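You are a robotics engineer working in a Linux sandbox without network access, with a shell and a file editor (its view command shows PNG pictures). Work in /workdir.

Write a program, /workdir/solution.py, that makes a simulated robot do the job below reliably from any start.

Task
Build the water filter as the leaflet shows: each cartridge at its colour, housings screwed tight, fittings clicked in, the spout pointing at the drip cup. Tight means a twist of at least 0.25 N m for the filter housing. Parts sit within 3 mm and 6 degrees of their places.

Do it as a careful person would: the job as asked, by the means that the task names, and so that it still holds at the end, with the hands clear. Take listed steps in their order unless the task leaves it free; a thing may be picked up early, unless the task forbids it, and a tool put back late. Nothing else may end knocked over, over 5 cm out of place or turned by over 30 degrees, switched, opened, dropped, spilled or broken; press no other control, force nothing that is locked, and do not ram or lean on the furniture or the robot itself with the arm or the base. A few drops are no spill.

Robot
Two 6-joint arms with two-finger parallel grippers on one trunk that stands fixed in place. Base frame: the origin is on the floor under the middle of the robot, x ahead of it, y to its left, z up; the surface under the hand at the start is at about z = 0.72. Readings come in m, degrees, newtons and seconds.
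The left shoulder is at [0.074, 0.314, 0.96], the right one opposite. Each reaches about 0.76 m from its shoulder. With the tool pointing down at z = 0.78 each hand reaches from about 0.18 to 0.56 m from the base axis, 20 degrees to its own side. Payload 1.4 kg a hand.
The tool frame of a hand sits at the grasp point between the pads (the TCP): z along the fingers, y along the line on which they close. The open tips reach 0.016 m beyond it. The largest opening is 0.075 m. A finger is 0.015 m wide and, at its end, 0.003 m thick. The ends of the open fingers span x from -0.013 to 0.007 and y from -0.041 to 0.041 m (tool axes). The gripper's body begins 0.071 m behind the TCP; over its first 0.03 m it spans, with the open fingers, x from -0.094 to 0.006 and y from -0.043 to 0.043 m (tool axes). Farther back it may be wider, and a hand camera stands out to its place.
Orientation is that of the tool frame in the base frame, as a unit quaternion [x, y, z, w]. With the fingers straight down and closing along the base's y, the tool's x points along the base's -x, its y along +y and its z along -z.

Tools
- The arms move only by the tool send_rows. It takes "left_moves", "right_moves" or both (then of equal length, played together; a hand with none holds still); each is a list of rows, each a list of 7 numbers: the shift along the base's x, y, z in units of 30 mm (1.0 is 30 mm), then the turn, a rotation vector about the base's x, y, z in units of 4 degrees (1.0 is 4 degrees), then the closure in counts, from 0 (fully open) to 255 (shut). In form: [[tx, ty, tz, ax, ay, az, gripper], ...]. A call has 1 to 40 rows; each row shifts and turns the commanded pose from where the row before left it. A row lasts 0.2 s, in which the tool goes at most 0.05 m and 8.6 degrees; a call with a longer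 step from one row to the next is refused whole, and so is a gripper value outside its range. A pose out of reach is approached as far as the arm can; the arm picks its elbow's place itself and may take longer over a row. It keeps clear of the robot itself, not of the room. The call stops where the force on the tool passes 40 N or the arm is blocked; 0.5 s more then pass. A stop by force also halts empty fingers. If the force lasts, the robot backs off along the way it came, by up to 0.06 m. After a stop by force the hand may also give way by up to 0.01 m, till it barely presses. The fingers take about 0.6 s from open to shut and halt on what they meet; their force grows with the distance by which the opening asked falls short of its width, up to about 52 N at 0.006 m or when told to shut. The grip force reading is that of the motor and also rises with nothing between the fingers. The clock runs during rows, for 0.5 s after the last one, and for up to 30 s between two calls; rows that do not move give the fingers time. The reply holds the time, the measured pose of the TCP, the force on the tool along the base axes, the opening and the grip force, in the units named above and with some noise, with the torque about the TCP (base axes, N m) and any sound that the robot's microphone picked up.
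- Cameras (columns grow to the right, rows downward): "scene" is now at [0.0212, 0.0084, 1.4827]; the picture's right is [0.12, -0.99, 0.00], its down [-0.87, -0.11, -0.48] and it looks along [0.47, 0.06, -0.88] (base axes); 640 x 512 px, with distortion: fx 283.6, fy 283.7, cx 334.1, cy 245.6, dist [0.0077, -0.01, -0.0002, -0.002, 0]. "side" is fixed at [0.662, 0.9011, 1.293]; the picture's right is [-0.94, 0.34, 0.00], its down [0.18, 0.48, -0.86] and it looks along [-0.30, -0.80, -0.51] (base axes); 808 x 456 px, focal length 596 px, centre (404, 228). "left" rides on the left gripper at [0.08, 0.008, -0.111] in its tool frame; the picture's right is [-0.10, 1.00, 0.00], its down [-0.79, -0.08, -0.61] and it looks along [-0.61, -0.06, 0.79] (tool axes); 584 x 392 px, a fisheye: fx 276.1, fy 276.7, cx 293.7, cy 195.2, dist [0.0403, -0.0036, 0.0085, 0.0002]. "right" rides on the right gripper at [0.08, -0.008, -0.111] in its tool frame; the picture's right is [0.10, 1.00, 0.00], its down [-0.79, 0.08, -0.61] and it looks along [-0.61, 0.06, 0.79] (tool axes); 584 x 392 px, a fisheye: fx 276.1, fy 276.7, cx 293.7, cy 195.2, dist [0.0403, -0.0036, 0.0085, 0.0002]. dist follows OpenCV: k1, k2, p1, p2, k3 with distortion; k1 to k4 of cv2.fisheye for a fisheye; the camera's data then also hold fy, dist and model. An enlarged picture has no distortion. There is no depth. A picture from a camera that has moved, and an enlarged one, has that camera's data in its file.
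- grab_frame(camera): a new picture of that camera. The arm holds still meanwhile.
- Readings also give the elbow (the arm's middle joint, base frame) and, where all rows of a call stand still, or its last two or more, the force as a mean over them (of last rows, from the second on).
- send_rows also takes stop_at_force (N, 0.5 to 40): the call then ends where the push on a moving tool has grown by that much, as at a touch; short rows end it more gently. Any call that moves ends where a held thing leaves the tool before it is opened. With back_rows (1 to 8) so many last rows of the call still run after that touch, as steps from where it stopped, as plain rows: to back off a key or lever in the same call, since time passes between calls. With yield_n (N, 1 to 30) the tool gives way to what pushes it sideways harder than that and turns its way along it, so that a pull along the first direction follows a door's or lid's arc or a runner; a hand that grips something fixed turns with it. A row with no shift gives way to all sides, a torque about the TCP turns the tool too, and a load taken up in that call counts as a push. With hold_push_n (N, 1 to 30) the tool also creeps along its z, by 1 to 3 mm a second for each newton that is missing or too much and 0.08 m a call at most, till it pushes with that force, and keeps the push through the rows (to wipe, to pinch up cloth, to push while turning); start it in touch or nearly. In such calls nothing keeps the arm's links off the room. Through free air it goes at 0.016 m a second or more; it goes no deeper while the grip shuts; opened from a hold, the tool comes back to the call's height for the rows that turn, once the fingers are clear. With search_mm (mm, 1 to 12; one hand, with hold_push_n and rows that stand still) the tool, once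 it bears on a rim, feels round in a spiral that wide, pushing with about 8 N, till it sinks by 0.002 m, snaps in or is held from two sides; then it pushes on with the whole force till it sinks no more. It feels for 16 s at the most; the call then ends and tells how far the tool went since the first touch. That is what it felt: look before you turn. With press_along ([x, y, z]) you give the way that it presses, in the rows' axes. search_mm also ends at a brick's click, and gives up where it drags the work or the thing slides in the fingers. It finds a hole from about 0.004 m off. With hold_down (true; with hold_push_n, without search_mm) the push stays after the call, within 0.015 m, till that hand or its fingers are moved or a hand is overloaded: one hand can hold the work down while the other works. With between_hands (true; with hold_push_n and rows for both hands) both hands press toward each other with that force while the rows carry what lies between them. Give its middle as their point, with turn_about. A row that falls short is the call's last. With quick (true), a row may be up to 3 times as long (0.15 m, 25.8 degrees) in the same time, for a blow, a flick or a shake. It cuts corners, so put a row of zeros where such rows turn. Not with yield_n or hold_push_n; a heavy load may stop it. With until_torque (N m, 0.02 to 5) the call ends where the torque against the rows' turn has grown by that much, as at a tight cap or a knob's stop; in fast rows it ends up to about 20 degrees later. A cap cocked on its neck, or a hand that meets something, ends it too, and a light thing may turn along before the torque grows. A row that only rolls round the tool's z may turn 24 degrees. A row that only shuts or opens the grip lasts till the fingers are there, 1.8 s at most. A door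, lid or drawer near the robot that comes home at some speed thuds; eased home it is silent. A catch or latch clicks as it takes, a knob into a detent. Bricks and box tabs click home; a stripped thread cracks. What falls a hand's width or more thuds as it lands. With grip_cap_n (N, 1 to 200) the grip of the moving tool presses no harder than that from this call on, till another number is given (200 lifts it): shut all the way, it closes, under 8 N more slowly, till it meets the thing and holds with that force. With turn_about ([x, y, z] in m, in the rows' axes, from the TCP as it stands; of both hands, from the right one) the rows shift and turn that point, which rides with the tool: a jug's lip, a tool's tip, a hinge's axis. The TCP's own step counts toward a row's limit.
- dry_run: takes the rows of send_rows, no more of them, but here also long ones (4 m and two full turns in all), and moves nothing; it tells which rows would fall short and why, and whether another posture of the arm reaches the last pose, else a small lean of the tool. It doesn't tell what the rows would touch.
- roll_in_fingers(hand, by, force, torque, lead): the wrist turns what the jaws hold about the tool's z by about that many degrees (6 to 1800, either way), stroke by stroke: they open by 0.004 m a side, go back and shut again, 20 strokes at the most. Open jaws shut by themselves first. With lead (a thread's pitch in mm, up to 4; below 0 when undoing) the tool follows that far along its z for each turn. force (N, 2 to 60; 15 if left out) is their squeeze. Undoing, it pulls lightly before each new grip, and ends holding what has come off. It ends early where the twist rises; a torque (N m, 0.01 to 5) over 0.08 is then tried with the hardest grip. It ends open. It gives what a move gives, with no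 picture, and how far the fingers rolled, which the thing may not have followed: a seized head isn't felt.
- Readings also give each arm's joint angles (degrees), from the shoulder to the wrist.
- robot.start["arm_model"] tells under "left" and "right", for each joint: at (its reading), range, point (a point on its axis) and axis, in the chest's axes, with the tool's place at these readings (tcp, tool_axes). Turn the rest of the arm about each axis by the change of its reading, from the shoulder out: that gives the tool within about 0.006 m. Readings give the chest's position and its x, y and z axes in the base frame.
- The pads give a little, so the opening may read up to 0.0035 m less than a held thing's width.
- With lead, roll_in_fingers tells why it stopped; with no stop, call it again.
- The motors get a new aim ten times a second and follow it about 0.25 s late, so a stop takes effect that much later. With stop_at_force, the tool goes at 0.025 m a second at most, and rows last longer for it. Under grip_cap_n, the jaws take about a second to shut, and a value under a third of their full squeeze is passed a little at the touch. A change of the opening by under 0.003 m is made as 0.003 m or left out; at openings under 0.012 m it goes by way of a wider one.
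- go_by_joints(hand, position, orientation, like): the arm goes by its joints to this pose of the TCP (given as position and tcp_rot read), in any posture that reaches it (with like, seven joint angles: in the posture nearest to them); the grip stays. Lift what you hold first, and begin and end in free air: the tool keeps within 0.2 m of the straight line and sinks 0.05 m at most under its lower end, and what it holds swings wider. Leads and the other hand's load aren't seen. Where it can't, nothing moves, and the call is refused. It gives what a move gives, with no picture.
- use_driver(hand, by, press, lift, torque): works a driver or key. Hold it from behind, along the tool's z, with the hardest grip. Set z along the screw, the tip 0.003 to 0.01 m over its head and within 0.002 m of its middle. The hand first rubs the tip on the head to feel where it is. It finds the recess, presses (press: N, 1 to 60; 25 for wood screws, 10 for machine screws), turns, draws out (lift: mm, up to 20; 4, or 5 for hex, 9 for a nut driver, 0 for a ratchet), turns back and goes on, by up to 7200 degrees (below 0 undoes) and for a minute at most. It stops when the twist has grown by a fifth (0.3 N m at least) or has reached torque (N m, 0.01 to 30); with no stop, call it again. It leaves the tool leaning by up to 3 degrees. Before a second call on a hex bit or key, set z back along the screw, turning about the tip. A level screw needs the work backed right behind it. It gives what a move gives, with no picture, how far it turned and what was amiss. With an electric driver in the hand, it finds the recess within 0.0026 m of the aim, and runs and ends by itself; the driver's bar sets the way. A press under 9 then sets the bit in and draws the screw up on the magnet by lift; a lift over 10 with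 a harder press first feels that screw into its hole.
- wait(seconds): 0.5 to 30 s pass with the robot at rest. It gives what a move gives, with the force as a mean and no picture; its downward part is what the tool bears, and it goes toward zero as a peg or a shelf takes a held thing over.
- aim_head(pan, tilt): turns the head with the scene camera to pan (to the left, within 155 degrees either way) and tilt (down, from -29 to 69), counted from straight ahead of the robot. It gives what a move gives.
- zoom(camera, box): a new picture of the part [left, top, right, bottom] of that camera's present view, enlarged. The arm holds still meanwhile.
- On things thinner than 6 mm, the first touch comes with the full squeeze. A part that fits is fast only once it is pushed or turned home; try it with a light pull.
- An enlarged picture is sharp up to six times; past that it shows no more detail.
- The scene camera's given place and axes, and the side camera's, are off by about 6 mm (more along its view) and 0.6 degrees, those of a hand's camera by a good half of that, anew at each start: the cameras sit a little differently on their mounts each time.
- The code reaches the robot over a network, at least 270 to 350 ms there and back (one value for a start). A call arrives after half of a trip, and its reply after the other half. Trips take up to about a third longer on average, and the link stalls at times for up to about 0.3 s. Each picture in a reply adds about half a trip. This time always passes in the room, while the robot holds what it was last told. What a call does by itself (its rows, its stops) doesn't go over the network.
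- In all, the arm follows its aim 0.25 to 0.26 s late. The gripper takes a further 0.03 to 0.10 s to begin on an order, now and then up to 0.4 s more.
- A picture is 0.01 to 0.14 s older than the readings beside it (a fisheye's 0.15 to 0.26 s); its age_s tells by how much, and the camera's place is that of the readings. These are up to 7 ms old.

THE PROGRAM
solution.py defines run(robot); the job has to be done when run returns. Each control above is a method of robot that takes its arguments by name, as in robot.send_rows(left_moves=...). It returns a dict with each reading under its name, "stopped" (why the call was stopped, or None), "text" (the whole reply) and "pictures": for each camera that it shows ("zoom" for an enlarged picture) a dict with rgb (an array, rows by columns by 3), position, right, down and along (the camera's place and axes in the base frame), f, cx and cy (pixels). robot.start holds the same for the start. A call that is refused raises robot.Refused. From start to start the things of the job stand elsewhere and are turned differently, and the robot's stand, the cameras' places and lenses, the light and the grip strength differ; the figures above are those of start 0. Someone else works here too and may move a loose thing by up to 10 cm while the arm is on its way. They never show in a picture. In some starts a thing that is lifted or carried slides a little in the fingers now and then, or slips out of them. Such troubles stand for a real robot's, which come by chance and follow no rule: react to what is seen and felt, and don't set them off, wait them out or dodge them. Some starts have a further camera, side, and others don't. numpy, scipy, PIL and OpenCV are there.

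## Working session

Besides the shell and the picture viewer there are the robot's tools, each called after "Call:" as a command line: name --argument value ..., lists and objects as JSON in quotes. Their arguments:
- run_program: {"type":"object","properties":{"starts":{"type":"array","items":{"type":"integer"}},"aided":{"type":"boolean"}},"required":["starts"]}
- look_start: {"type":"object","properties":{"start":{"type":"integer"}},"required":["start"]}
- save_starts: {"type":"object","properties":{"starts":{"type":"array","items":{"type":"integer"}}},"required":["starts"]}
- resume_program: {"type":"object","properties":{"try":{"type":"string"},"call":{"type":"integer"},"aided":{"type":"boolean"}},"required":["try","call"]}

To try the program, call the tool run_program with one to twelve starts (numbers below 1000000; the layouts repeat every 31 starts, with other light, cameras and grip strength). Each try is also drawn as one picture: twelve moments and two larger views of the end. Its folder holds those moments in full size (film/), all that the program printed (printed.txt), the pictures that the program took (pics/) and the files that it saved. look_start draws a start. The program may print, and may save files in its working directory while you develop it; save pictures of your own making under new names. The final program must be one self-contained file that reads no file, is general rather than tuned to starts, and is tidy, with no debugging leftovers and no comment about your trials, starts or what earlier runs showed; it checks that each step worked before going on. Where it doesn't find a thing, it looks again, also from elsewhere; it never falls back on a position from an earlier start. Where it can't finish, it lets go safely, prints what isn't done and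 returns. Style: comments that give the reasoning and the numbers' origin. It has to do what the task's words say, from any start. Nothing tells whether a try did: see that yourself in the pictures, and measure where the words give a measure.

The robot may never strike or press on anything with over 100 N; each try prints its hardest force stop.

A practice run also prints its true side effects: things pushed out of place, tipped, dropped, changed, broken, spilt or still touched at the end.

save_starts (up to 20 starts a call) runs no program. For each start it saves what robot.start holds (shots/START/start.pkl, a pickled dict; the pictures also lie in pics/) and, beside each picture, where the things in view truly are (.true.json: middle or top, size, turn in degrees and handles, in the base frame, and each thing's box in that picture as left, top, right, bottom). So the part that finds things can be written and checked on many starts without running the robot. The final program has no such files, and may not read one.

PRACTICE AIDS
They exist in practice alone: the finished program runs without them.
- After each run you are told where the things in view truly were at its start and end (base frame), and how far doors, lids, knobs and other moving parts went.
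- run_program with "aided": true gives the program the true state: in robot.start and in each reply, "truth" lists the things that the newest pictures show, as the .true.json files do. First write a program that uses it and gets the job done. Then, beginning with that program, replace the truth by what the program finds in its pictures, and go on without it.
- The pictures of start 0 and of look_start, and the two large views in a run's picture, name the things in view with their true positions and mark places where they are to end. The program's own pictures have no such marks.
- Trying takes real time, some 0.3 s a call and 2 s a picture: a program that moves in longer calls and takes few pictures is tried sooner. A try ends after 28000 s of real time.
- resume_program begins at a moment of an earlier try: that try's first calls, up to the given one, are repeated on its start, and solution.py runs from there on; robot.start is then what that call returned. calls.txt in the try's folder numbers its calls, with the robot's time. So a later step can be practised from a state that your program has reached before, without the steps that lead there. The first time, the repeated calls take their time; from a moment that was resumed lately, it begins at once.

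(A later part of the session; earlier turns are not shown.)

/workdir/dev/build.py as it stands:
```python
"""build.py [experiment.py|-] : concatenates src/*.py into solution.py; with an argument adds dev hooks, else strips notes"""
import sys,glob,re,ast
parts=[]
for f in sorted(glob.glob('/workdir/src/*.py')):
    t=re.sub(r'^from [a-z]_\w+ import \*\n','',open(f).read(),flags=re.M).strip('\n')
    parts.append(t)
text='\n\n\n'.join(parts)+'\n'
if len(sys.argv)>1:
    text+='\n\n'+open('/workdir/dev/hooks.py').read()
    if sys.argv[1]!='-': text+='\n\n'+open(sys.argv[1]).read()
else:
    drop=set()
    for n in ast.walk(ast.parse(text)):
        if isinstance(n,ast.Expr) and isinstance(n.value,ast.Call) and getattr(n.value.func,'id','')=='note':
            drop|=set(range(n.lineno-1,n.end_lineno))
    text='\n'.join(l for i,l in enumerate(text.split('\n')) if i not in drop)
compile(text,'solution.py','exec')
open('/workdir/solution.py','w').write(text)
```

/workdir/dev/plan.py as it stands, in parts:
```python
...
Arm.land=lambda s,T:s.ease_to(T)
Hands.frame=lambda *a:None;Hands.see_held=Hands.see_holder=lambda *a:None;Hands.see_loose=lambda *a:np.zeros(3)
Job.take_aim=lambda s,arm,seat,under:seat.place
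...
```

```bash
cd /workdir && cat src/e_arm.py src/f_world.py
```

```text
from d_shapes import *

# ----------------------------------------------------------------------------------------------
# One arm: its calibration, its camera and its motion
# ----------------------------------------------------------------------------------------------
OPEN = 0.075
SPARE = 14 * MM     # the fingers come and go this much wider than the thing
ROW = np.repeat([30 * MM, 4 * DEG], 3)      # the units of a row
# Corners of a finger (tool frame, mm, y from its pad), to blank it out of pictures.
FINGER = np.array([[6, 0, 17], [-8, 0, 17], [6, 4, 17], [-8, 4, 17], [-39, 0, -19], [9, 0, -54], [9, 21, -44],
                   [-60, 0, -40], [-50, 20, -42]])
# How far a joint's aim must lead it before it moves; the shoulder's grows with the weight on it.
DEAD_BAND = np.array([0.22, 0.45, 0.55, 0.55, 0.5, 0.45]) * DEG
DEAD_BAND_PER_NM = np.array([0, 0.05, 0.02, 0, 0, 0]) * DEG
QUIET = np.array([1, -1, 1, -1, -1, 1])     # joints that swing this way together hardly move the tool
STIFFNESS = np.array([80, 80, 80, 20, 10, 10.0])    # N m for a radian of lead
# What the readings miss, with the size to expect: joint offsets, sag per N m, gear play, the place
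# of the arm's foot, and the place of the hand on the wrist.
OFFSET, SAG, PLAY, FOOT, WRIST = (slice(6 * k, 6 * k + 6) for k in range(5))
ERROR_MEAN = np.r_[np.zeros(6), [0, .05, .03, .25, .3, .05], [.2, .05, .03, .04, .09, .05], np.zeros(12)] * DEG
ERROR_SIZE = np.r_[np.array([1, .7, 1, 2, 2, 2, .01, .04, .15, .25, .3, .2] + [.04] * 6) * DEG,
                   [4 * MM] * 3, [.7 * DEG] * 3, [.7 * MM] * 3, [.3 * DEG] * 3]


class Trouble(Exception):
    """A step did not work. The hands are emptied, lost things are looked for, and it is tried again."""


def camera_pose(picture):
    axes = np.array([picture["right"], picture["down"], picture["along"]]).T
    return pose(Rotation.from_matrix(axes).as_matrix(), picture["position"])


def about(point, origin):
    """Matrix that restates a nudge about `origin` as a nudge about `point`."""
    M = np.eye(6)
    M[:3, 3:] = -skew(point - origin)
    return M


class Arm:
    """Poses are true ones in the room unless they are called nominal; q are the motors' angles."""

    def __init__(self, robot, hand):
        self.robot, self.hand = robot, hand
        start = robot.start
        model = start["arm_model"][hand]
        tool = pose(Rotation.from_matrix(np.array(model["tool_axes"]).T).as_matrix(),
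                    np.add(model["tcp"], start["chest position"]))
        self.lens = {k: start["pictures"][hand][k] for k in ("f", "fy", "cx", "cy", "dist")}
        self.frame = np.array(start["pictures"][hand]["rgb"].shape[1::-1])
        self.nominal_mount = inv(tool) @ camera_pose(start["pictures"][hand])
        self.mount = self.nominal_mount         # the camera in the tool frame
        self.error, self.error_cov = ERROR_MEAN.copy(), np.diag(ERROR_SIZE ** 2)
        self.aim = backward(hand, tool)
        self.closure = 0.0
        self.side = np.zeros(6)         # the side of its play that each gear rests on
        self.q = self.aim
        # The lead that holds the arm in place: six steady parts, and the weight in the hand (N).
        self.bias, self.bias_cov = np.zeros(7), np.diag(np.r_[[0.15 * DEG] * 6, 0] ** 2)
        self.clicked = False        # whether a catch has been heard since the last thing was taken
        self.held, self.in_hand = None, np.eye(4)       # the thing in the fingers, in the tool frame
        self.width = OPEN - SPARE                       # how wide it is there
        self.read(start)

    # ---- what the readings say

    def read(self, reply):
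        """Takes in a reply. The joint readings are coarse, so the tool's pose refines them."""
        hand, s = self.hand, SIDE[self.hand]
        a = reply[hand + "_joint angles"]
        q = np.array([-s * a[0], a[1], a[3] - 90, a[4], s * (a[5] - 90), -s * a[6]]) * DEG
        T = pose(Rotation.from_quat(reply[hand + "_tcp_rot"]).as_matrix(), reply[hand + "_position"])
        weights = 1 / np.r_[[0.1 * MM] * 3, [0.06 * DEG] * 3, [0.04 * DEG] * 6]
        rows = np.vstack([jacobian(hand, q, T[:3, 3]), np.eye(6)]) * weights[:, None]
        q += np.linalg.lstsq(rows, np.r_[difference(T, forward(hand, q)), np.zeros(6)] * weights)[0]
        self.side = np.clip(self.side - (q - self.q) / (0.25 * DEG), -1, 1)
        self.q, self.angles = q, a
        self.clicked |= any(sound in str(reply.get("heard")) for sound in ("snap", "click"))
        self.force = np.array(reply[hand + "_force"])
        self.torque = np.array(reply[hand + "_ft_torque"])
        self.opening = reply[hand + "_opening"]
        self.squeeze = reply[hand + "_finger_force"]

    def slack(self, q, side):
        """How far each link stands from its motor."""
        e = self.error
        return e[OFFSET] + e[SAG] * weight_torques(self.hand, q) + e[PLAY] * side

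    @property
    def foot(self):
        there = pose(None, waist(self.hand))
        return nudged(there, self.error[FOOT]) @ inv(there)

    @property
    def wrist(self):
        return nudged(np.eye(4), self.error[WRIST])

    def tcp_at(self, q, side=0):
        return self.foot @ forward(self.hand, q + self.slack(q, side)) @ self.wrist

    @property
    def tcp(self):
        return self.tcp_at(self.q, self.side)

    def links_for(self, T):
        return backward(self.hand, inv(self.foot) @ T @ inv(self.wrist))

    @property
    def usual_slack(self):
        return self.slack(np.array([0, 20, 0, 50, 0, 0]) * DEG, 0)

    def joints_for(self, T):
        """Motor angles for a stack of poses, good to a few tenths of a degree."""
        return self.links_for(T) - self.usual_slack

    def exact_joints_for(self, T, side=0):
        links = self.links_for(T)
        return links - self.slack(links - self.error[OFFSET], side)

    def error_jacobian(self, q, side, point):
        """Nudge about a point that each error gives to what the hand sees."""
        links = q + self.slack(q, side)
        J = jacobian(self.hand, links, apply(inv(self.foot), point))
        T = self.foot @ forward(self.hand, links)
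        return np.hstack([J, J * weight_torques(self.hand, q), J * side, about(point, waist(self.hand)),
                          about(point, T[:3, 3]) @ np.kron(np.eye(2), T[:3, :3])])

    def doubt(self, point):
        """Covariance of where this hand's camera sees a thing at a point."""
        J = self.error_jacobian(self.q, self.side, point)
        M = about(point, self.tcp[:3, 3])
        return J @ self.error_cov @ J.T + M @ spread(0.5 * MM, 0.15 * DEG) @ M.T

    # ---- the camera

    def window(self, points):
        """The box of the fisheye picture whose enlargement covers the points."""
        c = apply(inv(self.tcp @ self.mount), points)
        xy = np.clip(c[:, :2] / np.maximum(c[:, 2:], 0.02), -1.7, 1.7)
        low, high = xy.min(0), xy.max(0)
        middle, half = (low + high) / 2, max((high - low).max() / 2, 0.18)
        lens = self.lens
        K = np.array([[lens["f"], 0, lens["cx"]], [0, lens["fy"], lens["cy"]], [0, 0, 1]])
        dist = np.array(lens["dist"], float)
        # The enlargement is the square round the undistorted box, so a flat box sets it. One that
        # is held back by the picture's edge is widened until the square takes everything in.
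        for _ in range(12):
            ends = cv2.fisheye.distortPoints(np.array([[middle - [half, 0], middle + [half, 0]]]), K, dist)[0]
            left, right = np.clip(ends[:, 0], [0, 40], [self.frame[0] - 40, self.frame[0]])
            row = np.clip(ends[:, 1].mean(), 10, self.frame[1] - 10)
            got = cv2.fisheye.undistortPoints(np.array([[[left, row], [right, row]]]), K, dist)[0]
            if got[:, 1].mean() - (got[1, 0] - got[0, 0]) / 2 < low[1] + 0.02:
                break
            half *= 1.1
        return [float(v) for v in (left, row - 10, right, row + 10)]

    def shoot(self, points):
        """An enlarged picture that takes in the points."""
        picture = self.robot.zoom(camera=self.hand, box=self.window(points))["pictures"]["zoom"]
        q = backward(self.hand, camera_pose(picture) @ inv(self.nominal_mount))
        view = View(picture, self.tcp_at(q, self.side) @ self.mount)
        view.q, view.side = q, self.side
        for k in (1, -1):
            corners = (FINGER * [1, k, 1] + Y * k * self.opening / 2 / MM) * MM
            pixels = view.project(apply(view.T @ inv(self.mount), corners))
            cv2.fillConvexPoly(view.free, cv2.convexHull(pixels.astype(np.int32)), 0)
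        view.free = cv2.erode(view.free, np.ones((7, 7), np.uint8))
        return view

    def find_fingers(self):
        """Where the camera sits on the hand, from a picture of the open fingers."""
        view = self.shoot(apply(self.tcp, [[0, -.065, -.03], [0, .065, -.03], [0, 0, .025]]))
        view.free[:] = 1
        tcp = view.T @ inv(self.nominal_mount)
        M = about(tcp[:3, 3], view.eye)
        found = fit(view, finger_shape(self.opening), tcp, M @ spread(3.5 * MM, 0.4 * DEG) @ M.T)
        if found.support > 0.75:
            self.mount = inv(found.T) @ view.T
        return found.support > 0.75

    # ---- motion

    def agree(self):
        """Rows are steps from the pose last commanded, which is not reported, and is unknown at the start
        and after a stop. A move by joints to where the arm stands makes it known."""
        self.aim, T = self.q, forward(self.hand, self.q)
        with suppress(self.robot.Refused):
            self.read(self.robot.go_by_joints(hand=self.hand, position=T[:3, 3].tolist(), like=list(self.angles),
                                              orientation=Rotation.from_matrix(T[:3, :3]).as_quat().tolist()))

    def send(self, aims, **options):
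        """Sends the motors through a list of aims. Returns why it stopped early, if it did."""
        if not np.all(np.isfinite(aims)):
            raise Trouble("the pose is out of reach")
        path = [self.aim]
        for aim in np.clip(aims, LOW - DEG, HIGH + DEG):
            step = difference(forward(self.hand, aim), forward(self.hand, path[-1]))
            parts = int(max(norm(step[:3]) / 0.048, norm(step[3:]) / (8.2 * DEG))) + 1
            path += list(np.linspace(path[-1], aim, parts + 1)[1:])
        for first in range(0, len(path) - 1, 40):
            part = np.array(path[first:first + 41])
            T = forward(self.hand, part)
            rows = [[*(difference(b, a) / ROW).tolist(), self.closure] for a, b in zip(T, T[1:])]
            reply = self.robot.send_rows(**{self.hand + "_moves": rows}, **options)
            self.read(reply)
            self.aim = part[-1]
            if self.held and "left the tool" in str(reply["stopped"]):
                self.drop()
            if reply["stopped"] or "out of reach" in reply["text"]:
                self.agree()
                return reply["stopped"] or "the pose is out of reach"
        return None

    def paced(self, corners, speed):
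        """Aims along a joint path that starts and ends gently, at most `speed` (m/s) fast."""
        corners = np.array([self.aim] + list(corners))
        fine = np.concatenate([np.linspace(a, b, 12, endpoint=False) for a, b in zip(corners, corners[1:])]
                              + [corners[-1:]])
        T = forward(self.hand, fine)
        shift = np.linalg.norm(np.diff(T[:, :3, 3], axis=0), axis=1)
        turn = Rotation.from_matrix(T[1:, :3, :3] @ T[:-1, :3, :3].transpose(0, 2, 1)).magnitude()
        # A row lasts 0.2 s and may go 0.05 m and 8.6 degrees.
        rows = np.r_[0, np.cumsum(np.maximum(shift / (0.2 * speed), turn / min(7 * DEG, speed * 0.75)) + 1e-9)]
        steps = np.ones(int(np.ceil(rows[-1])) + (2 if rows[-1] > 2 else 0))
        if len(steps) > 4:
            steps[[0, 1, -2, -1]] = 0.33, 0.67, 0.67, 0.33
        marks = np.cumsum(steps) / steps.sum() * rows[-1]
        return np.stack([np.interp(marks, rows, fine[:, j]) for j in range(6)], 1)

    def dead_band(self, q):
        return DEAD_BAND + DEAD_BAND_PER_NM * np.abs(weight_torques(self.hand, q))

    def lead_for(self, q, wrench, point=None):
        """The lead with which the joints exert a force and a torque at a point (the TCP if none)."""
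        point = forward(self.hand, q)[:3, 3] if point is None else point
        return jacobian(self.hand, q, point).T @ wrench / STIFFNESS

    def bias_rows(self, q):
        return np.column_stack([np.eye(6), self.lead_for(q, np.eye(6)[2])])

    def follow(self, corners, speed=0.18, **options):
        """Goes through joint angles, each aim led by the friction that its joint has to overcome."""
        aims, before = [], self.q
        lead = self.aim - self.q - self.bias_rows(before) @ self.bias
        for q in corners:
            way = q - before
            lead = lead + (np.sign(way) * self.dead_band(q) - lead) * np.clip(np.abs(way) / (0.15 * DEG), 0, 1)
            aims += [p + lead + self.bias_rows(p) @ self.bias for p in ([q] if aims else [before, q])]
            before = q
        return self.send(self.paced(aims, speed), **options)

    def shake(self, path, **options):
        """Goes through poses, one a row, while the aims swing across the dead band and then die away.

        Friction would stop the tool up to 8 mm short; shaken, it lands within 1 mm, and a part that
        is held slips into its hole from about 2 mm off."""
        joints = [self.exact_joints_for(T) for T in path]
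        sizes = [2.5] * len(joints) + [2, 1.6, 1.3, 1, 0.5, 0]
        joints += joints[-1:] * 6
        swing = self.dead_band(self.q) * QUIET
        stopped = self.send([q + self.bias_rows(q) @ self.bias + swing * size * (-1) ** (len(sizes) - k)
                             for k, (q, size) in enumerate(zip(joints, sizes))], **options)
        self.side = np.zeros(6)
        return stopped

    def ease_to(self, T, pace=4 * MM):
        """A shaken move along a straight line, by `pace` a row."""
        start = self.tcp
        d = difference(T, start)
        n = int(np.clip(max(norm(d[:3]) / pace, norm(d[3:]) / (2 * DEG)), 2, 30))
        return self.shake([nudged(start, d * min(k / n, 1)) for k in range(1, n + 3)])

    def land(self, T):
        """Eases to a pose in free air and learns the bias from where that ends (a Kalman step)."""
        stopped = self.ease_to(T)
        H, P = self.bias_rows(self.q), self.bias_cov + np.diag(np.r_[[0.05 * DEG] * 6, 0] ** 2)
        gain = P @ H.T @ inv(H @ P @ H.T + np.eye(6) * (0.12 * DEG) ** 2)
        miss = self.exact_joints_for(T) - self.q
        bias = self.bias + gain @ miss
        if not stopped and np.abs(miss).max() < 2 * DEG and np.abs(bias[:6]).max() < 0.9 * DEG:  # more is a touch
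            self.bias, self.bias_cov = bias, P - gain @ H @ P
        return stopped

    def exert(self, wrench, point):
        """Bears on what the hand holds with a force and a torque at a point of the tool frame. The
        joints are shaken, so that friction neither takes it up nor shows in the readings."""
        aim = self.q + self.bias_rows(self.q) @ self.bias
        aim += self.lead_for(self.q, wrench, apply(forward(self.hand, self.q), point))
        swing = self.dead_band(self.q) * QUIET
        return self.send([aim + size * swing for size in (1.5, -1.5, 1.3, -1.1, 0.9, -0.5, 0, 0, 0)])

    def relax(self):
        return self.send([self.q + self.bias_rows(self.q) @ self.bias] * 2)

    def hold(self, thing):
        """Notes that a thing is in the fingers now, or none."""
        self.held = thing
        self.bias[6], self.bias_cov[6], self.bias_cov[:, 6] = 0, 0, 0
        if thing:
            self.in_hand, self.clicked = inv(self.tcp) @ thing.T, False
            self.bias[6] = thing.kind.weight
            self.bias_cov[6, 6] = (0.1 + 0.5 * thing.kind.weight) ** 2

    def drop(self):
        """Notes that the held thing has gone from the fingers, somewhere below them."""
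        self.held.T, self.held.lost = self.tcp @ self.in_hand, True
        self.hold(None)

    def grip(self, width, **options):
        """Asks for an opening and waits for the fingers."""
        self.closure = float(np.clip(255 * (1 - width / OPEN), 0, 255))
        return self.send([self.aim], **options)


def calibrate(arm, sightings, base, base_free):
    """Fits the arm's errors so that all its sightings of the base agree. Returns the base's pose,
    which is fitted along (flat on the table) if it is free."""
    flat = -np.eye(6)[:, [0, 1, 5]] * base_free
    for _ in range(4):
        total = np.diag(np.r_[ERROR_SIZE, 0.1, 0.1, 0.5] ** -2.0)
        pull = np.r_[(ERROR_MEAN - arm.error) / ERROR_SIZE ** 2, np.zeros(3)]
        for q, side, seen, cov in sightings:
            tcp = arm.tcp_at(q, side)
            miss = difference(tcp @ arm.mount @ seen, base)
            J = np.hstack([arm.error_jacobian(q, side, base[:3, 3]), flat])
            M = about(base[:3, 3], tcp[:3, 3])
            weight = inv(cov + M @ spread(0.4 * MM, 0.1 * DEG) @ M.T)
            total += J.T @ weight @ J
            pull -= J.T @ weight @ miss
        step = np.linalg.solve(total, pull)
        arm.error = arm.error + step[:-3]
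        base = nudged(base, -flat @ step[-3:])
    arm.error_cov = inv(total)[:-3, :-3]
    return base
from e_arm import *
from scipy.sparse.csgraph import dijkstra

# ----------------------------------------------------------------------------------------------
# What stands where, and ways for an arm that keep clear of it
# ----------------------------------------------------------------------------------------------
# The hand as balls (tool frame, mm): centre, radius, and the gap to other things at which it starts
# to feel cramped. Fingertips are placed by sight; the body's shape and place are known less well.
FINGER_BALLS = np.array([[x, y, z, r, margin] for z, xs, y, r, margin in (
    (14.5, (-5.5, 3.5), 1.5, 1.5, 2), (6, (-12, -4, 4), 2.2, 2.2, 2.5), (-6, (-22, -10, 3), 4, 4, 3),
    (-21, (-33, -16, 1), 7, 7, 4), (-38, (-48, -26, -4), 12, 12, 5), (-57, (-84, -58, -32, -6), 14, 14, 6))
    for x in xs])
BODY_BALLS = np.array([[x, y, -72, 17, 7] for x in (-80, -45, -10) for y in (-31, 0, 31)]
                      + [[-44, 0, z, 31, 9] for z in (-105, -135, -165)]
                      + [[-84, 0, -97, 18, 9], [-100, 0, -170, 37, 10], [5, 0, -127, 15, 8], [38, 0, -127, 14, 8],
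                         [83, -9, -124, 24, 8], [83, 9, -124, 24, 8]])
# Balls of 40 mm along the links, as shares of the way from one joint to the next.
LINK_BALLS = [(1, 0.6), (2, 0), (2, 0.25), (2, 0.5), (2, 0.75), (3, 0), (3, 0.6)]
RADII, MARGINS = np.r_[FINGER_BALLS, FINGER_BALLS, BODY_BALLS, [[0, 0, 0, 40, 12]] * len(LINK_BALLS)][:, 3:].T * MM
# Things that stand about loose are known from afar only, so the body keeps further off them.
BERTHS = np.where(np.arange(len(RADII)) < 2 * len(FINGER_BALLS), 0, 6 * MM)
FAR = 0.08      # gaps wider than this are all the same


def balls(arm, q, opening):
    """The tool's poses and the centres of the arm's balls for a stack of motor angles."""
    T, places, _ = chain(arm.hand, q + arm.usual_slack)
    finger = FINGER_BALLS[:, :3] * MM + Y * np.broadcast_to(opening, len(q))[:, None, None] / 2
    body = np.broadcast_to(BODY_BALLS[:, :3] * MM, (len(q), len(BODY_BALLS), 3))
    hand = np.concatenate([finger, finger * [1, -1, 1], body], 1) @ T[:, :3, :3].transpose(0, 2, 1)
    links = np.stack([places[:, j] + share * (places[:, j + 1] - places[:, j]) for j, share in LINK_BALLS], 1)
    return arm.foot @ T, apply(arm.foot, np.concatenate([hand + T[:, None, :3, 3], links], 1))


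def joint_room(q):
    """How far the joints are from the ends of their ranges; negative if out of reach."""
    return np.nan_to_num(np.minimum(q - LOW, HIGH - q), nan=-1.0).min(-1)


class Thing:
    def __init__(self, kind, T, holder=None):
        self.kind, self.shape, self.T = kind, kind.shape, T
        self.holder = holder    # the thing that it rides on
        self.lost = False       # whether it has to be looked for

    @property
    def loose(self):
        return self.holder.loose if self.holder else self.kind not in (BASE, OBSTACLE)

    @property
    def centre(self):
        return apply(self.T, self.shape.centre)

    @property
    def corners(self):
        return apply(self.T, self.shape.corners)


def obstacle(low, high, T=np.eye(4)):
    """A plain box (m)."""
    shape = Shape()
    shape.box(np.divide(low, MM), np.divide(high, MM))
    thing = Thing(OBSTACLE, T)
    thing.shape = shape.close()
    return thing


def upward(T):
    """The way by which open fingers leave a thing: up, as far as the plane of their pads allows."""
    return unit(Z - T[..., :3, 1] * T[..., 2:3, 1])


class World:
    def __init__(self):
        self.things = []
        self.screens = []       # parts of the room that can hide things
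        # The table and the robot's own platform. Until the rest has been seen, the arms keep over the
        # tallest thing of the job and well away from where walls and leaflet may be.
        self.room = [obstacle((-1, -1, 0), (2, 2, TABLE)), obstacle((-0.1, -0.45, 0.79), (0.165, 0.45, 0.845)),
                     obstacle((0.1, -1, 0), (2, 2, 0.875)), obstacle((-1, -1, 0), (2, -0.42, 2)),
                     obstacle((0, -1, 0), (1, 2, 1), pose(spin(1, 25 * DEG), [0.52, 0, TABLE]))]
        # Each arm waits folded up on its own side while the other works.
        self.idle = {hand: obstacle((0, 0.31 * -s - 0.08, 1.0), (0.33, 0.31 * -s + 0.08, 1.4))
                     for hand, s in SIDE.items()}

    def move(self, thing, T):
        """Gives a thing a new pose, along with what rides on it."""
        change = T @ inv(thing.T)
        for other in self.things:
            if other.holder is thing:
                other.T = change @ other.T
        thing.T = T

    def of_kind(self, kind):
        return [thing for thing in self.things if thing.kind is kind]

    def others(self, thing):
        """Everything that may hide a thing or be in its way."""
        return [t for t in self.things + self.screens if t is not thing]

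    def distances(self, points, things):
        flat = points.reshape(-1, 3)
        nearest = np.full(len(flat), FAR)
        x, y, z = np.ascontiguousarray(flat.T)
        for thing in things:
            corners = thing.corners
            low, high = corners.min(0) - FAR, corners.max(0) + FAR
            near = np.flatnonzero((z < high[2]) & (x > low[0]) & (x < high[0]) & (y > low[1]) & (y < high[1]))
            if len(near):
                nearest[near] = np.minimum(nearest[near], thing.shape.distance(apply(inv(thing.T), flat[near])))
        return nearest.reshape(points.shape[:-1])

    def ease(self, arm, q, opening):
        """Gaps round the arm and what it holds, in units of the gap that feels cramped: one row for
        each posture, one column for each ball."""
        T, centres = balls(arm, q, opening)
        things = self.others(arm.held) + self.room + [self.idle[arm.hand]]
        gaps = np.minimum(self.distances(centres, [t for t in things if t.loose]) - BERTHS,
                          self.distances(centres, [t for t in things if not t.loose]))
        ease = (gaps - RADII) / MARGINS
        if arm.held is None:
            return ease
        skin = arm.held.shape.skin
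        skin = apply(arm.in_hand, skin[::len(skin) // 60 + 1, :3])
        load = self.distances(skin @ T[:, :3, :3].transpose(0, 2, 1) + T[:, None, :3, 3], things)
        return np.hstack([ease, load / (7 * MM)])

    def stance_costs(self, arm, T, opening, rise, lenient=False):
        """How awkward it is to bring the hand straight down by `rise` to each of a stack of poses. What
        was planned with a margin is checked leniently later, when things are measured a little off."""
        opening, rise = np.broadcast_to(opening, len(T)), np.broadcast_to(rise, len(T))
        q = np.stack([arm.joints_for(poses(T[:, :3, :3], T[:, :3, 3] + upward(T) * share * rise[:, None]))
                      for share in (0, 0.5, 1)])
        room = joint_room(q).min(0)
        tilt = np.abs(T[:, 2, 1])       # of the line on which the fingers close
        least_room, least_tip, least_body = (0.1 * DEG, -1.4, -0.1) if lenient else (2.5 * DEG, 0, 0.3)
        cost = np.where((room > least_room) & (tilt < 0.66), np.exp(-np.abs(room) / (7 * DEG)) + tilt ** 2, np.inf)
        tips = np.r_[MARGINS < 3.5 * MM]
        for level, closing, weight in ((q[0], 0, 1), (q[2], 0, 0.3), (q[1], 0, 0.3), (q[0], SPARE - 2 * MM, 0)):
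            live = np.flatnonzero(np.isfinite(cost))
            if len(live):
                ease = self.ease(arm, level[live], opening[live] - closing)[:, :len(tips)]
                tip, body = ease[:, tips].min(1), ease[:, ~tips].min(1)
                fits = (tip > least_tip) & (body > least_body)
                cost[live[fits]] += weight * (np.exp(-tip[fits]) + 3 * np.exp(-body[fits]))
                cost[live[~fits]] = np.inf
        return cost

    def route(self, arm, goal):
        """Joint angles that lead to the goal, one straight leg after another; None if none is found.

        The legs of a random road map are checked only when the shortest way wants them."""
        draw = np.random.default_rng(1)
        levers = np.array([0.45, 0.45, 0.4, 0.25, 0.2, 0.1])
        ends = np.array([arm.q, goal])
        tight = self.ease(arm, ends, arm.opening).min(1)

        def leg_cost(a, b):
            span = norm((nodes[a] - nodes[b]) * levers)
            along = np.linspace(0, 1, int(span / 0.012) + 3)
            ease = self.ease(arm, nodes[a] + along[:, None] * (nodes[b] - nodes[a]), arm.opening).min(1)
            # A moving arm strays from its path, so it needs wide gaps, save where it starts and ends.
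            needed = np.full(len(along), 1.6)
            for end, way in ((a, along), (b, 1 - along)):
                if end < 2:
                    needed = np.minimum(needed, tight[end] - 0.3 + way * span / 0.03)
            return np.inf if np.any(ease < needed) else 0.1 + span * (1 + 20 * np.exp(-ease).mean())

        for count in (20, 60, 150):
            raised = [arm.joints_for(shifted(T, Z * up - back * unit((T[:3, 3] - waist(arm.hand)) * [1, 1, 0])))
                      for T in map(arm.tcp_at, ends) for up in (0.04, 0.09, 0.15) for back in (0, 0.4 * up, up)]
            blend = ends[0] + draw.uniform(0, 1, (8 * count, 1)) * (ends[1] - ends[0])
            blend += draw.normal([0, -10, 0, 0, 0, 0], np.sqrt(count) * np.array([3, 4, 4, 4, 3, 3]), blend.shape) * DEG
            nodes = np.vstack([raised, blend])
            nodes = nodes[joint_room(nodes) > 2 * DEG]
            nodes = np.vstack([ends, nodes[self.ease(arm, nodes, arm.opening).min(1) > 2.2][:count + 18]])
            costs = 0.1 + np.linalg.norm((nodes[:, None] - nodes) * levers, axis=2)
            checked = set()
            while len(checked) < 400:
                total, before = dijkstra(np.where(np.isfinite(costs), costs, 0), indices=1, return_predecessors=True)
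                if not np.isfinite(total[0]):
                    break
                path = [0]
                while path[-1] != 1:
                    path.append(before[path[-1]])
                fresh = [leg for leg in zip(path, path[1:]) if frozenset(leg) not in checked]
                if not fresh:
                    return nodes[path[1:]]
                for a, b in fresh:
                    checked.add(frozenset((a, b)))
                    costs[a, b] = costs[b, a] = leg_cost(a, b)
        return None
```

```bash
cd /workdir && sed -i 's/Hands.see_held=Hands.see_holder=lambda \*a:None/Hands.see_held=Hands.see_holder=lambda *a,**k:None/' dev/plan.py && python3 dev/build.py - && (python3 dev/det.py 0 1 2 3 9 11 > /tmp/d1.txt 2>&1 & python3 dev/det.py 12 13 15 16 19 23 > /tmp/d2.txt 2>&1; wait); cat /tmp/d1.txt /tmp/d2.txt | cut -c1-160
```

```text
find ceramic cartridge 0.43205182246975815 [0.62 0.34 0.74] [0.88 0.48 0.  ]
find inlet nipple 0.5959893124920563 [ 0.6  -0.16  0.73] [ 0.98 -0.2   0.01]
0 [0, 0, 1, 4, 1, 2, 3, 1, 2, 4, 1, 2, 4, 2, 4, 2] 58 rack 1
find ceramic cartridge 0.4187396345603227 [0.64 0.38 0.74] [0.86 0.52 0.02]
find ceramic cartridge 0.41136602827224444 [0.64 0.38 0.74] [0.9  0.43 0.02]
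find housing 0.5131945350996022 [0.45 0.41 0.78] [0.07 0.04 1.  ]
find housing 0.47733285865895936 [0.45 0.4  0.79] [0.13 0.03 0.99]
find housing 0.444010406636011 [0.45 0.4  0.78] [-0.01  0.03  1.  ]
find knob 0.5764555755925136 [ 0.35 -0.33  0.73] [-0.64  0.76 -0.08]
1 [0, 1, 3, 4, 2, 2, 3, 2, 4, 4, 2, 1, 7, 2, 2, 1] 61 rack 1
find inlet nipple 0.476529279779377 [ 0.53 -0.4   0.73] [-0.07 -1.   -0.04]
2 [0, 0, 1, 4, 0, 2, 2, 0, 2, 3, 2, 2, 2, 3, 3, 3] 62 rack 1
find carbon cartridge 0.403717727565748 [0.21 0.23 0.78] [-0. -0.  1.]
find sediment cartridge 0.5841039871721437 [0.21 0.26 0.74] [-0.02  1.    0.  ]
find knob 0.4396354588066623 [ 0.53 -0.25  0.74] [ 0.01  0.04 -1.  ]
3 [0, 2, 3, 5, 3, 1, 3, 3, 1, 4, 4, 2, 3, 3, 2, 3] 47 rack 1
9 [0, 3, 4, 2, 1, 3, 2, 1, 3, 4, 2, 3, 3, 3, 4, 2] 55 rack 1
find block 0.5313950180999206 [ 0.42 -0.33  0.73] [0.02 0.01 1.  ]
find block 0.476164349539009 [ 0.43 -0.33  0.73] [-0.  0.  1.]
find drip cup 0.40118174828680475 [ 0.31 -0.14  0.73] [-0.05  0.01  1.  ]
find inlet nipple 0.4168001105053813 [0.39 0.46 0.73] [-0.88  0.48 -0.  ]
11 [0, 0, 1, 3, 1, 2, 2, 0, 3, 3, 1, 1, 1, 2, 3, 4] 66 rack 1
find housing 0.6141340157815949 [0.53 0.31 0.75] [ 0.71 -0.71 -0.  ]
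find housing 0.5555391338125577 [0.31 0.36 0.78] [-0.11  0.05  0.99]
12 [0, 1, 2, 1, 1, 1, 2, 1, 1, 1, 1, 2, 2, 4, 2, 2] 57 rack 1
13 [0, 2, 2, 3, 2, 1, 2, 2, 3, 3, 2, 2, 2, 2, 3, 1] 58 rack 1
find sediment cartridge 0.44153973670035923 [0.68 0.4  0.74] [0.85 0.53 0.  ]
15 [0, 1, 2, 5, 1, 2, 4, 2, 3, 1, 3, 2, 2, 1, 8, 2] 59 rack 1
find housing 0.5034361430797838 [0.49 0.41 0.79] [ 0.15 -0.07  0.99]
find knob 0.4576429154185704 [ 0.58 -0.21  0.73] [0.52 0.85 0.02]
find knob 0.4968573211315188 [ 0.59 -0.2   0.74] [-0.03 -0.01 -1.  ]
find inlet nipple 0.5218227424749163 [0.39 0.53 0.73] [-0.61  0.79  0.03]
16 [0, 1, 1, 3, 1, 1, 3, 1, 3, 2, 1, 0, 1, 1, 2, 3] 57 rack 1
find carbon cartridge 0.4959731010089695 [ 0.22 -0.17  0.74] [-0.8  -0.6  -0.03]
find housing 0.48727068526823936 [0.29 0.28 0.79] [ 0.1  -0.02  0.99]
find housing 0.49118158516424054 [0.29 0.29 0.78] [ 0.1  -0.01  1.  ]
19 [0, 1, 1, 4, 1, 1, 1, 2, 1, 2, 3, 2, 1, 1, 3, 3] 66 rack 1
find knob 0.4639930168819587 [ 0.31 -0.23  0.74] [-0.06 -0.07 -1.  ]
find inlet nipple 0.5004223652453741 [0.34 0.48 0.73] [-0.74  0.67  0.  ]
find inlet nipple 0.4185815148759634 [0.36 0.49 0.73] [-0.92 -0.38 -0.02]
find inlet nipple 0.40642493133867474 [ 0.18 -0.26  0.73] [-0.58 -0.81  0.03]
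23 [0, 1, 1, 2, 1, 2, 3, 1, 2, 2, 3, 2, 3, 1, 4, 4] 66 rack 1
```

```bash
cd /workdir && cat src/h_plan.py src/i_hands.py
```

```text
from g_find import *

# ----------------------------------------------------------------------------------------------
# Choosing grips. Where no one grip serves both where a thing is and where it is to go, it is put
# down on the table on the way, turned or stood up, and taken anew by either hand.
# ----------------------------------------------------------------------------------------------
EASY = 3.5      # a move that costs less needs no stop on the way
STOP = 1.5      # what a stop costs


def rise_for(thing, T, tcp):
    """How far the hand has to come down from above, for fingertips and thing to be clear at first."""
    top = apply(T, thing.shape.corners)[:, 2].max()
    return np.maximum(top + 25 * MM - tcp[..., 2, 3], 35 * MM)


def spout_stands(block, count):
    return block.T @ poses(spin(2, np.arange(count) * 2 * np.pi / count), Z * BLOCK_TOP * MM)


class Planner:
    def __init__(self, world, arms):
        self.world, self.arms = world, list(arms)
        self.draw = np.random.default_rng(2)
        self.whim = 0.0     # noise on the costs, so that a step that failed is tried another way

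    def grip_costs(self, thing, T, rise=0.0, allowed=True):
        """For each arm and grip of a thing at pose T: what its best turn costs, and which turn that is."""
        kind, before = thing.kind, thing.T
        costs = np.full((len(self.arms), len(kind.grips), len(kind.turns)), np.inf)
        thing.T = T
        for arm, row, mask in zip(self.arms, costs, np.broadcast_to(allowed, costs.shape[:2])):
            grips = [grip for grip, wanted in zip(kind.grips, mask) if wanted]
            if grips:
                tcp = (T @ kind.turns @ np.array([grip.T for grip in grips])[:, None]).reshape(-1, 4, 4)
                opening = np.repeat([min(grip.width + SPARE, OPEN) for grip in grips], len(kind.turns))
                row[mask] = self.world.stance_costs(
                    arm, tcp, opening, np.maximum(rise_for(thing, T, tcp), rise)).reshape(len(grips), -1)
        thing.T = before
        costs += self.whim * self.draw.random(costs.shape)
        return costs.min(2), costs.argmin(2)

    def final_costs(self, thing, goal, rise, allowed=True):
        suits = np.array([grip.cost for grip in thing.kind.grips])
        return self.grip_costs(thing, goal, rise, allowed & np.isfinite(suits))[0] + suits

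    def effort(self, thing, goal, rise):
        """A measure by which to take the easiest of several things first."""
        here = self.grip_costs(thing, thing.T)[0]
        return min((here + self.final_costs(thing, goal, rise, np.isfinite(here))).min(), EASY + STOP + here.min())

    def spare_rests(self, thing, spots=12):
        """Poses in which the thing could be left: on the roomiest parts of the table, or for the spout,
        which can't stand, in its block."""
        if thing.kind is SPOUT:
            return list(spout_stands(self.world.of_kind(BLOCK)[0], 12))
        others = self.world.others(thing) + self.world.room[1:]
        grid = np.stack(np.meshgrid(np.arange(0.26, 0.55, 0.02), np.arange(-0.4, 0.45, 0.02), TABLE + 0.005), -1)
        grid = grid.reshape(-1, 3)
        room = self.world.distances(grid, others) + self.draw.random(len(grid)) * 0.01
        rests = []
        for _ in range(spots):
            spot = grid[np.argmax(room)] * [1, 1, 0] + Z * TABLE
            room[np.linalg.norm(grid - spot, axis=1) < 0.075] = -1
            for rest in thing.kind.rests:
                ways = headings(thing.kind, rest)
                for R in spin(2, ways[::len(ways) // 8 or 1] + self.draw.random()):
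                    T = pose(R, spot - R @ apply(rest, thing.shape.centre) * [1, 1, 0]) @ rest
                    if self.world.distances(apply(T, thing.shape.skin[:, :3]), others).min() > 12 * MM:
                        rests.append(T)
        return rests

    def next_move(self, thing, lift, goal, rise):
        """The first move of the cheapest way to the goal: arm, grip, turn, and where to put the thing."""
        here, turns = self.grip_costs(thing, thing.T, lift)
        there = self.final_costs(thing, goal, rise)
        first, target = here + there, goal
        if first.min() > EASY and np.isfinite(here).any() and np.isfinite(there).any():
            # The grips that serve at either end are enough for one stop; only two stops need them all.
            for allowed in (np.isfinite(here) | np.isfinite(there), True):
                rests = self.spare_rests(thing)
                costs = np.array([here] + [self.grip_costs(thing, T, allowed=allowed)[0] for T in rests] + [there])
                flat = costs.reshape(len(costs), -1)
                moves = np.array([(row + flat).min(1) for row in flat]) + STOP
                total, after = dijkstra(np.where(np.isfinite(moves), moves, 0), indices=len(flat) - 1,
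                                        return_predecessors=True)
                note("stops", thing.kind.name, len(rests), total[0], after[0], after[after[0]] if after[0] >= 0 else -1)
                if np.isfinite(total[0]):
                    first, target = here + costs[after[0]], (rests + [goal])[after[0] - 1]
                    break
        if not np.isfinite(first.min()):
            raise Trouble("no grip serves" + " where it lies" * (not np.isfinite(here).any()))
        a, g = np.unravel_index(np.argmin(first), first.shape)
        note("PLAN", thing.kind.name, first.min(), self.arms[a].hand, g, turns[a, g], target is goal, target[:3, 3])
        return self.arms[a], thing.kind.grips[g], thing.kind.turns[turns[a, g]], target
from h_plan import *

# ----------------------------------------------------------------------------------------------
# Moving, looking, picking up and putting down
# ----------------------------------------------------------------------------------------------


def done(stopped):
    if stopped:
        raise Trouble(stopped)


def waiting_posture(arm):
    return arm.joints_for(pose(attitude(0, 25 * DEG), [0.25, 0.3 * SIDE[arm.hand], 1.03]))


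def disc_round(point, radius):
    return point + radius * np.array([X, -X, Y, -Y])


class Hands:
    def __init__(self, robot):
        self.arms = {hand: Arm(robot, hand) for hand in SIDE}
        self.world = World()
        self.planner = Planner(self.world, self.arms.values())
        self.draw = np.random.default_rng(3)
        self.base = None
        self.active = None      # the arm that is not in its waiting posture
        self.source = None      # the pose and the holder that the held thing was taken from
        self.clear = 0.0        # the height to which its TCP must rise before it may go elsewhere

    # ---- moving

    def go(self, arm, q, speed=0.2):
        if self.active not in (None, arm):
            self.park(self.active)
        self.active, self.clear = arm, 0.0
        legs = self.world.route(arm, q) if joint_room(q) > 0 else None
        if legs is None:
            note("noway", joint_room(q) / DEG, self.world.ease(arm, np.array([arm.q, q]), arm.opening).min(1), q / DEG, arm.q / DEG)
            raise Trouble("no free way")
        for leg in legs:
            done(arm.follow([leg], speed))

    def park(self, arm):
        self.go(arm, waiting_posture(arm))
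        self.active = None

    def settle(self, arm, T, point, tolerance):
        """Lands at a pose in free air, until a point of the tool frame is where that pose puts it."""
        for _ in range(4):
            done(arm.land(T))
            miss = apply(arm.tcp, point) - apply(T, point)
            note("land", miss / MM)
            if norm(miss * [1, 1, 0.6]) < tolerance:
                break
            if norm(miss) > 12 * MM:
                self.bump(arm)

    def bump(self, arm):
        """The arm is held up by something, so the loose things next to it may have been pushed."""
        centres = balls(arm, arm.q[None], arm.opening)[1][0]
        for thing in self.world.others(arm.held):
            if thing.kind.grips and thing.loose and (self.world.distances(centres, [thing]) - RADII).min() < 12 * MM:
                thing.lost = True
                if thing.holder:
                    thing.holder.lost = True
        raise Trouble("something is in the way")

    def lift(self, arm, rise):
        way = Z if arm.held else upward(arm.tcp)
        while joint_room(arm.joints_for(shifted(arm.tcp, way * rise))) < 0 < rise:
            rise -= 5 * MM
        if rise > 0:
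            done(arm.ease_to(shifted(arm.tcp, way * rise), 6 * MM))

    def hover(self, arm, T, rise, opening):
        """Goes to `rise` above a pose that lies among things, and sets the fingers for it."""
        self.go(arm, arm.joints_for(shifted(T, upward(T) * rise)))
        arm.width = opening - SPARE
        arm.grip(opening)
        self.clear = arm.tcp[2, 3]

    def rise_clear(self, arm):
        if self.clear:
            self.lift(arm, self.clear - arm.tcp[2, 3])
        self.clear = 0.0

    # ---- looking

    def shoot(self, arm, points):
        view = arm.shoot(points)
        if arm.held:
            arm.held.T = view.T @ inv(arm.mount) @ arm.in_hand
        return view

    def frame(self, arm, thing, *more):
        """A picture that takes in a thing and more points."""
        if arm.held:
            arm.held.T = arm.tcp @ arm.in_hand
        return self.shoot(arm, np.vstack([thing.centre + 1.2 * (thing.corners - thing.centre), *more]))

    def viewpoints(self, arm, point, near, far, count):
        """Free postures, high over the table, from which the camera sees a point beside the fingers."""
        n, uniform = 4000, self.draw.uniform
        R = attitude(heading(point - waist(arm.hand)) + uniform(-80, 80, n) * DEG, uniform(-15, 50, n) * DEG,
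                     uniform(-70, 70, n) * DEG)
        ray = unit(np.stack([uniform(-0.55, 0.55, n), uniform(-0.85, -0.28, n), np.ones(n)], 1))
        T = poses(R, point - np.einsum("nij,nj->ni", R, apply(arm.mount, ray * uniform(near, far, (n, 1)))))
        q = arm.joints_for(T[T[:, 2, 3] > 0.91])
        q = q[joint_room(q) > 6 * DEG][:3 * count]
        return q[self.world.ease(arm, q, arm.opening).min(1) > 3][:count] if len(q) else q

    def look_from_elsewhere(self, point, radius, near=0.22, far=0.36):
        """The arm and a picture of the surroundings of a point, from a new side."""
        arms = sorted(self.arms.values(), key=lambda a: norm(point - waist(a.hand)) - 0.15 * (a is self.active))
        for arm in arms:
            for q in self.viewpoints(arm, point, near, far, 3)[:1]:
                self.go(arm, q)
                return arm, self.shoot(arm, disc_round(point, radius))
        raise Trouble("no place to look from")

    def locate(self, view, thing, cov, T=None):
        """Fits a thing in a view, leaving out the edges that other things hide."""
        cover([view], self.world.others(thing))
        T = thing.T if T is None else T
        found = fit(view, thing.shape, T, cov)
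        for wider in (1.5, 2.5):
            if found.support < 0.7:
                found = max(found, fit(view, thing.shape, T, cov * wider ** 2), key=lambda f: f.support)
        return found

    def see_holder(self, arm, view, holder):
        """Places the base or the block, and what rides on it, as this hand sees it now. Returns a
        function that gives the covariance of that at any point."""
        place = holder.T[:3, 3]
        level = pose(spin(2, heading(holder.T[:3, 0])), [*place[:2], TABLE]) @ holder.kind.rests[0]
        found = self.locate(view, holder, arm.doubt(place) + spread([2 * MM, 2 * MM, MM], [0, 0, DEG]), level)
        note(holder.kind.name, found, holder.T)
        if found.support < 0.4 and found.count > 60:
            holder.lost = True
            raise Trouble("the %s is not where it was" % holder.kind.name)
        if found.support > 0.4:
            self.world.move(holder, found.T)
        return lambda point: about(point, place) @ found.cov @ about(point, place).T

    def see_loose(self, arm, view, thing):
        """Places a thing that is not held as this hand sees it now. Returns how much too high it looks."""
        place = thing.T[:3, 3]
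        if thing.kind is SPOUT and thing.holder:    # its mirror finish shows its turn, but not its place
            cov = self.see_holder(arm, view, thing.holder)(place) + spread(0.3 * MM, np.array([0.7, 0.7, 4]) * DEG)
        else:
            cov = arm.doubt(place) + about_centre(thing.shape, thing.T, [4, 4, 1], [1.5, 1.5, 4])
        found = self.locate(view, thing, cov)
        note("loose", found, thing.T, colour_match(view, thing.shape, found.T))
        if found.support < 0.45 or found.support * colour_match(view, thing.shape, found.T) ** 0.5 < 0.38:
            thing.lost = True
            raise Trouble("it is not where it was")
        thing.T = rested(thing.kind, found.T)
        return apply(found.T, thing.shape.centre) - thing.centre

    def see_held(self, arm, fresh=False):
        """Measures how the thing sits in the fingers. Unless it is freshly taken, it is believed to have
        slid or tipped between the pads only where that suits the picture clearly better."""
        thing, view = arm.held, self.frame(arm, arm.held)
        tcp = view.T @ inv(arm.mount)
        M = about(thing.T[:3, 3], apply(tcp, TIP)) @ np.kron(np.eye(2), tcp[:3, :3])
        cov = M @ spread(np.array([3, 0.7, 3]) * MM, np.array([1, 4, 1]) * DEG) @ M.T
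        found = self.locate(view, thing, cov)
        if not fresh:
            steady = self.locate(view, thing, cov / 25)
            found = steady if steady.support > found.support - 0.06 else found
        note("held", found, thing.T)
        slid = norm(apply(found.T @ inv(thing.T), apply(tcp, TIP)) - apply(tcp, TIP))
        if found.support < 0.4 and found.count > 15 or slid > 15 * MM:
            raise Trouble("it is not seen in the fingers")
        thing.T, arm.in_hand = found.T, inv(tcp) @ found.T

    # ---- picking up and putting down

    def pick(self, arm, thing, grip, turn, lift):
        relative = turn @ grip.T
        goal, opening = thing.T @ relative, min(grip.width + SPARE, OPEN)
        rise = rise_for(thing, thing.T, goal)
        self.hover(arm, goal, rise, opening)
        arm.width = grip.width
        offset = self.see_loose(arm, self.frame(arm, thing), thing)
        if not np.isfinite(self.world.stance_costs(arm, (thing.T @ relative)[None], opening, rise, True)[0]):
            raise Trouble("seen from close by, that grip has no room")
        goal = shifted(thing.T @ relative, offset)
        self.settle(arm, shifted(goal, upward(goal) * (rise - 10 * MM)), TIP, 2.5 * MM)
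        for tolerance in (1.6, 2.5, 4):
            done(arm.ease_to(goal))
            miss = norm(apply(arm.tcp, TIP) - apply(goal, TIP))
            note("down", (apply(arm.tcp, TIP) - apply(goal, TIP)) / MM)
            if not tolerance * MM < miss < 9 * MM:
                break
        if miss > 4 * MM:
            self.bump(arm)
        arm.grip(0, grip_cap_n=thing.kind.squeeze)
        note("grip", arm.opening / MM, arm.squeeze, difference(arm.tcp, goal))
        # The pads give by up to 3.5 mm, so thin things read as shut; the picture tells of those.
        if not -6 * MM < arm.opening - grip.width < 3 * MM:
            thing.lost = True
            raise Trouble("the fingers did not close on it")
        self.source = thing.T, thing.holder
        thing.T, thing.holder = shifted(thing.T, offset), None
        arm.hold(thing)
        self.lift(arm, lift)
        self.clear = 0.0
        self.see_held(arm, fresh=True)

    def turn_costs(self, arm, T, rise):
        """What it costs to put the held thing at pose T, for each of its turns."""
        thing, before = arm.held, arm.held.T
        arm.held, thing.T = None, T
        tcp = T @ thing.kind.turns @ inv(arm.in_hand)
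        costs = self.world.stance_costs(arm, tcp, min(arm.width + SPARE, OPEN), rise, True)
        arm.held, thing.T = thing, before
        return costs

    def bring(self, arm, T, rise):
        """Carries the held thing to `rise` above pose T. Returns the turn about its z that suits best."""
        costs = self.turn_costs(arm, T, rise)
        if not np.isfinite(costs.min()):
            raise Trouble("it can't be put there with this grip")
        turn = arm.held.kind.turns[np.argmin(costs)]
        self.go(arm, arm.joints_for(shifted(T @ turn @ inv(arm.in_hand), Z * rise)), 0.15)
        self.clear = arm.tcp[2, 3]
        return turn

    def let_go(self, arm):
        thing = arm.held
        arm.hold(None)
        thing.T = arm.tcp @ arm.in_hand
        arm.grip(min(arm.width + SPARE, OPEN))
        self.lift(arm, rise_for(thing, thing.T, arm.tcp))
        self.clear = 0.0

    def put_down(self, arm, T):
        """Leaves the held thing on the table. The aim lies 2 mm deep, so that it surely touches."""
        thing = arm.held
        T = T @ self.bring(arm, T, 35 * MM)
        self.see_held(arm)
        self.settle(arm, shifted(T @ inv(arm.in_hand), Z * 15 * MM), arm.in_hand[:3, 3], 4 * MM)
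        done(arm.ease_to(shifted(T @ inv(arm.in_hand), Z * -2 * MM)))
        self.let_go(arm)
        thing.T = pose(T[:3, :3], [*thing.T[:2, 3], T[2, 3]])
        self.see_loose(arm, self.frame(arm, thing), thing)

    def put_aside(self, arm):
        """Leaves the held thing wherever there is room near by; failing that, where it came from."""
        thing = arm.held
        thing.T = arm.tcp @ arm.in_hand
        rests = self.planner.spare_rests(thing)
        costs = [self.turn_costs(arm, T, 35 * MM).min() + 3 * norm(T[:3, 3] - thing.T[:3, 3])
                 + 4 * self.planner.whim * self.draw.random() for T in rests]
        if np.isfinite(min(costs, default=np.inf)):
            self.put_down(arm, rests[int(np.argmin(costs))])
        else:
            self.put_down(arm, self.source[0])
            thing.holder = self.source[1]
```

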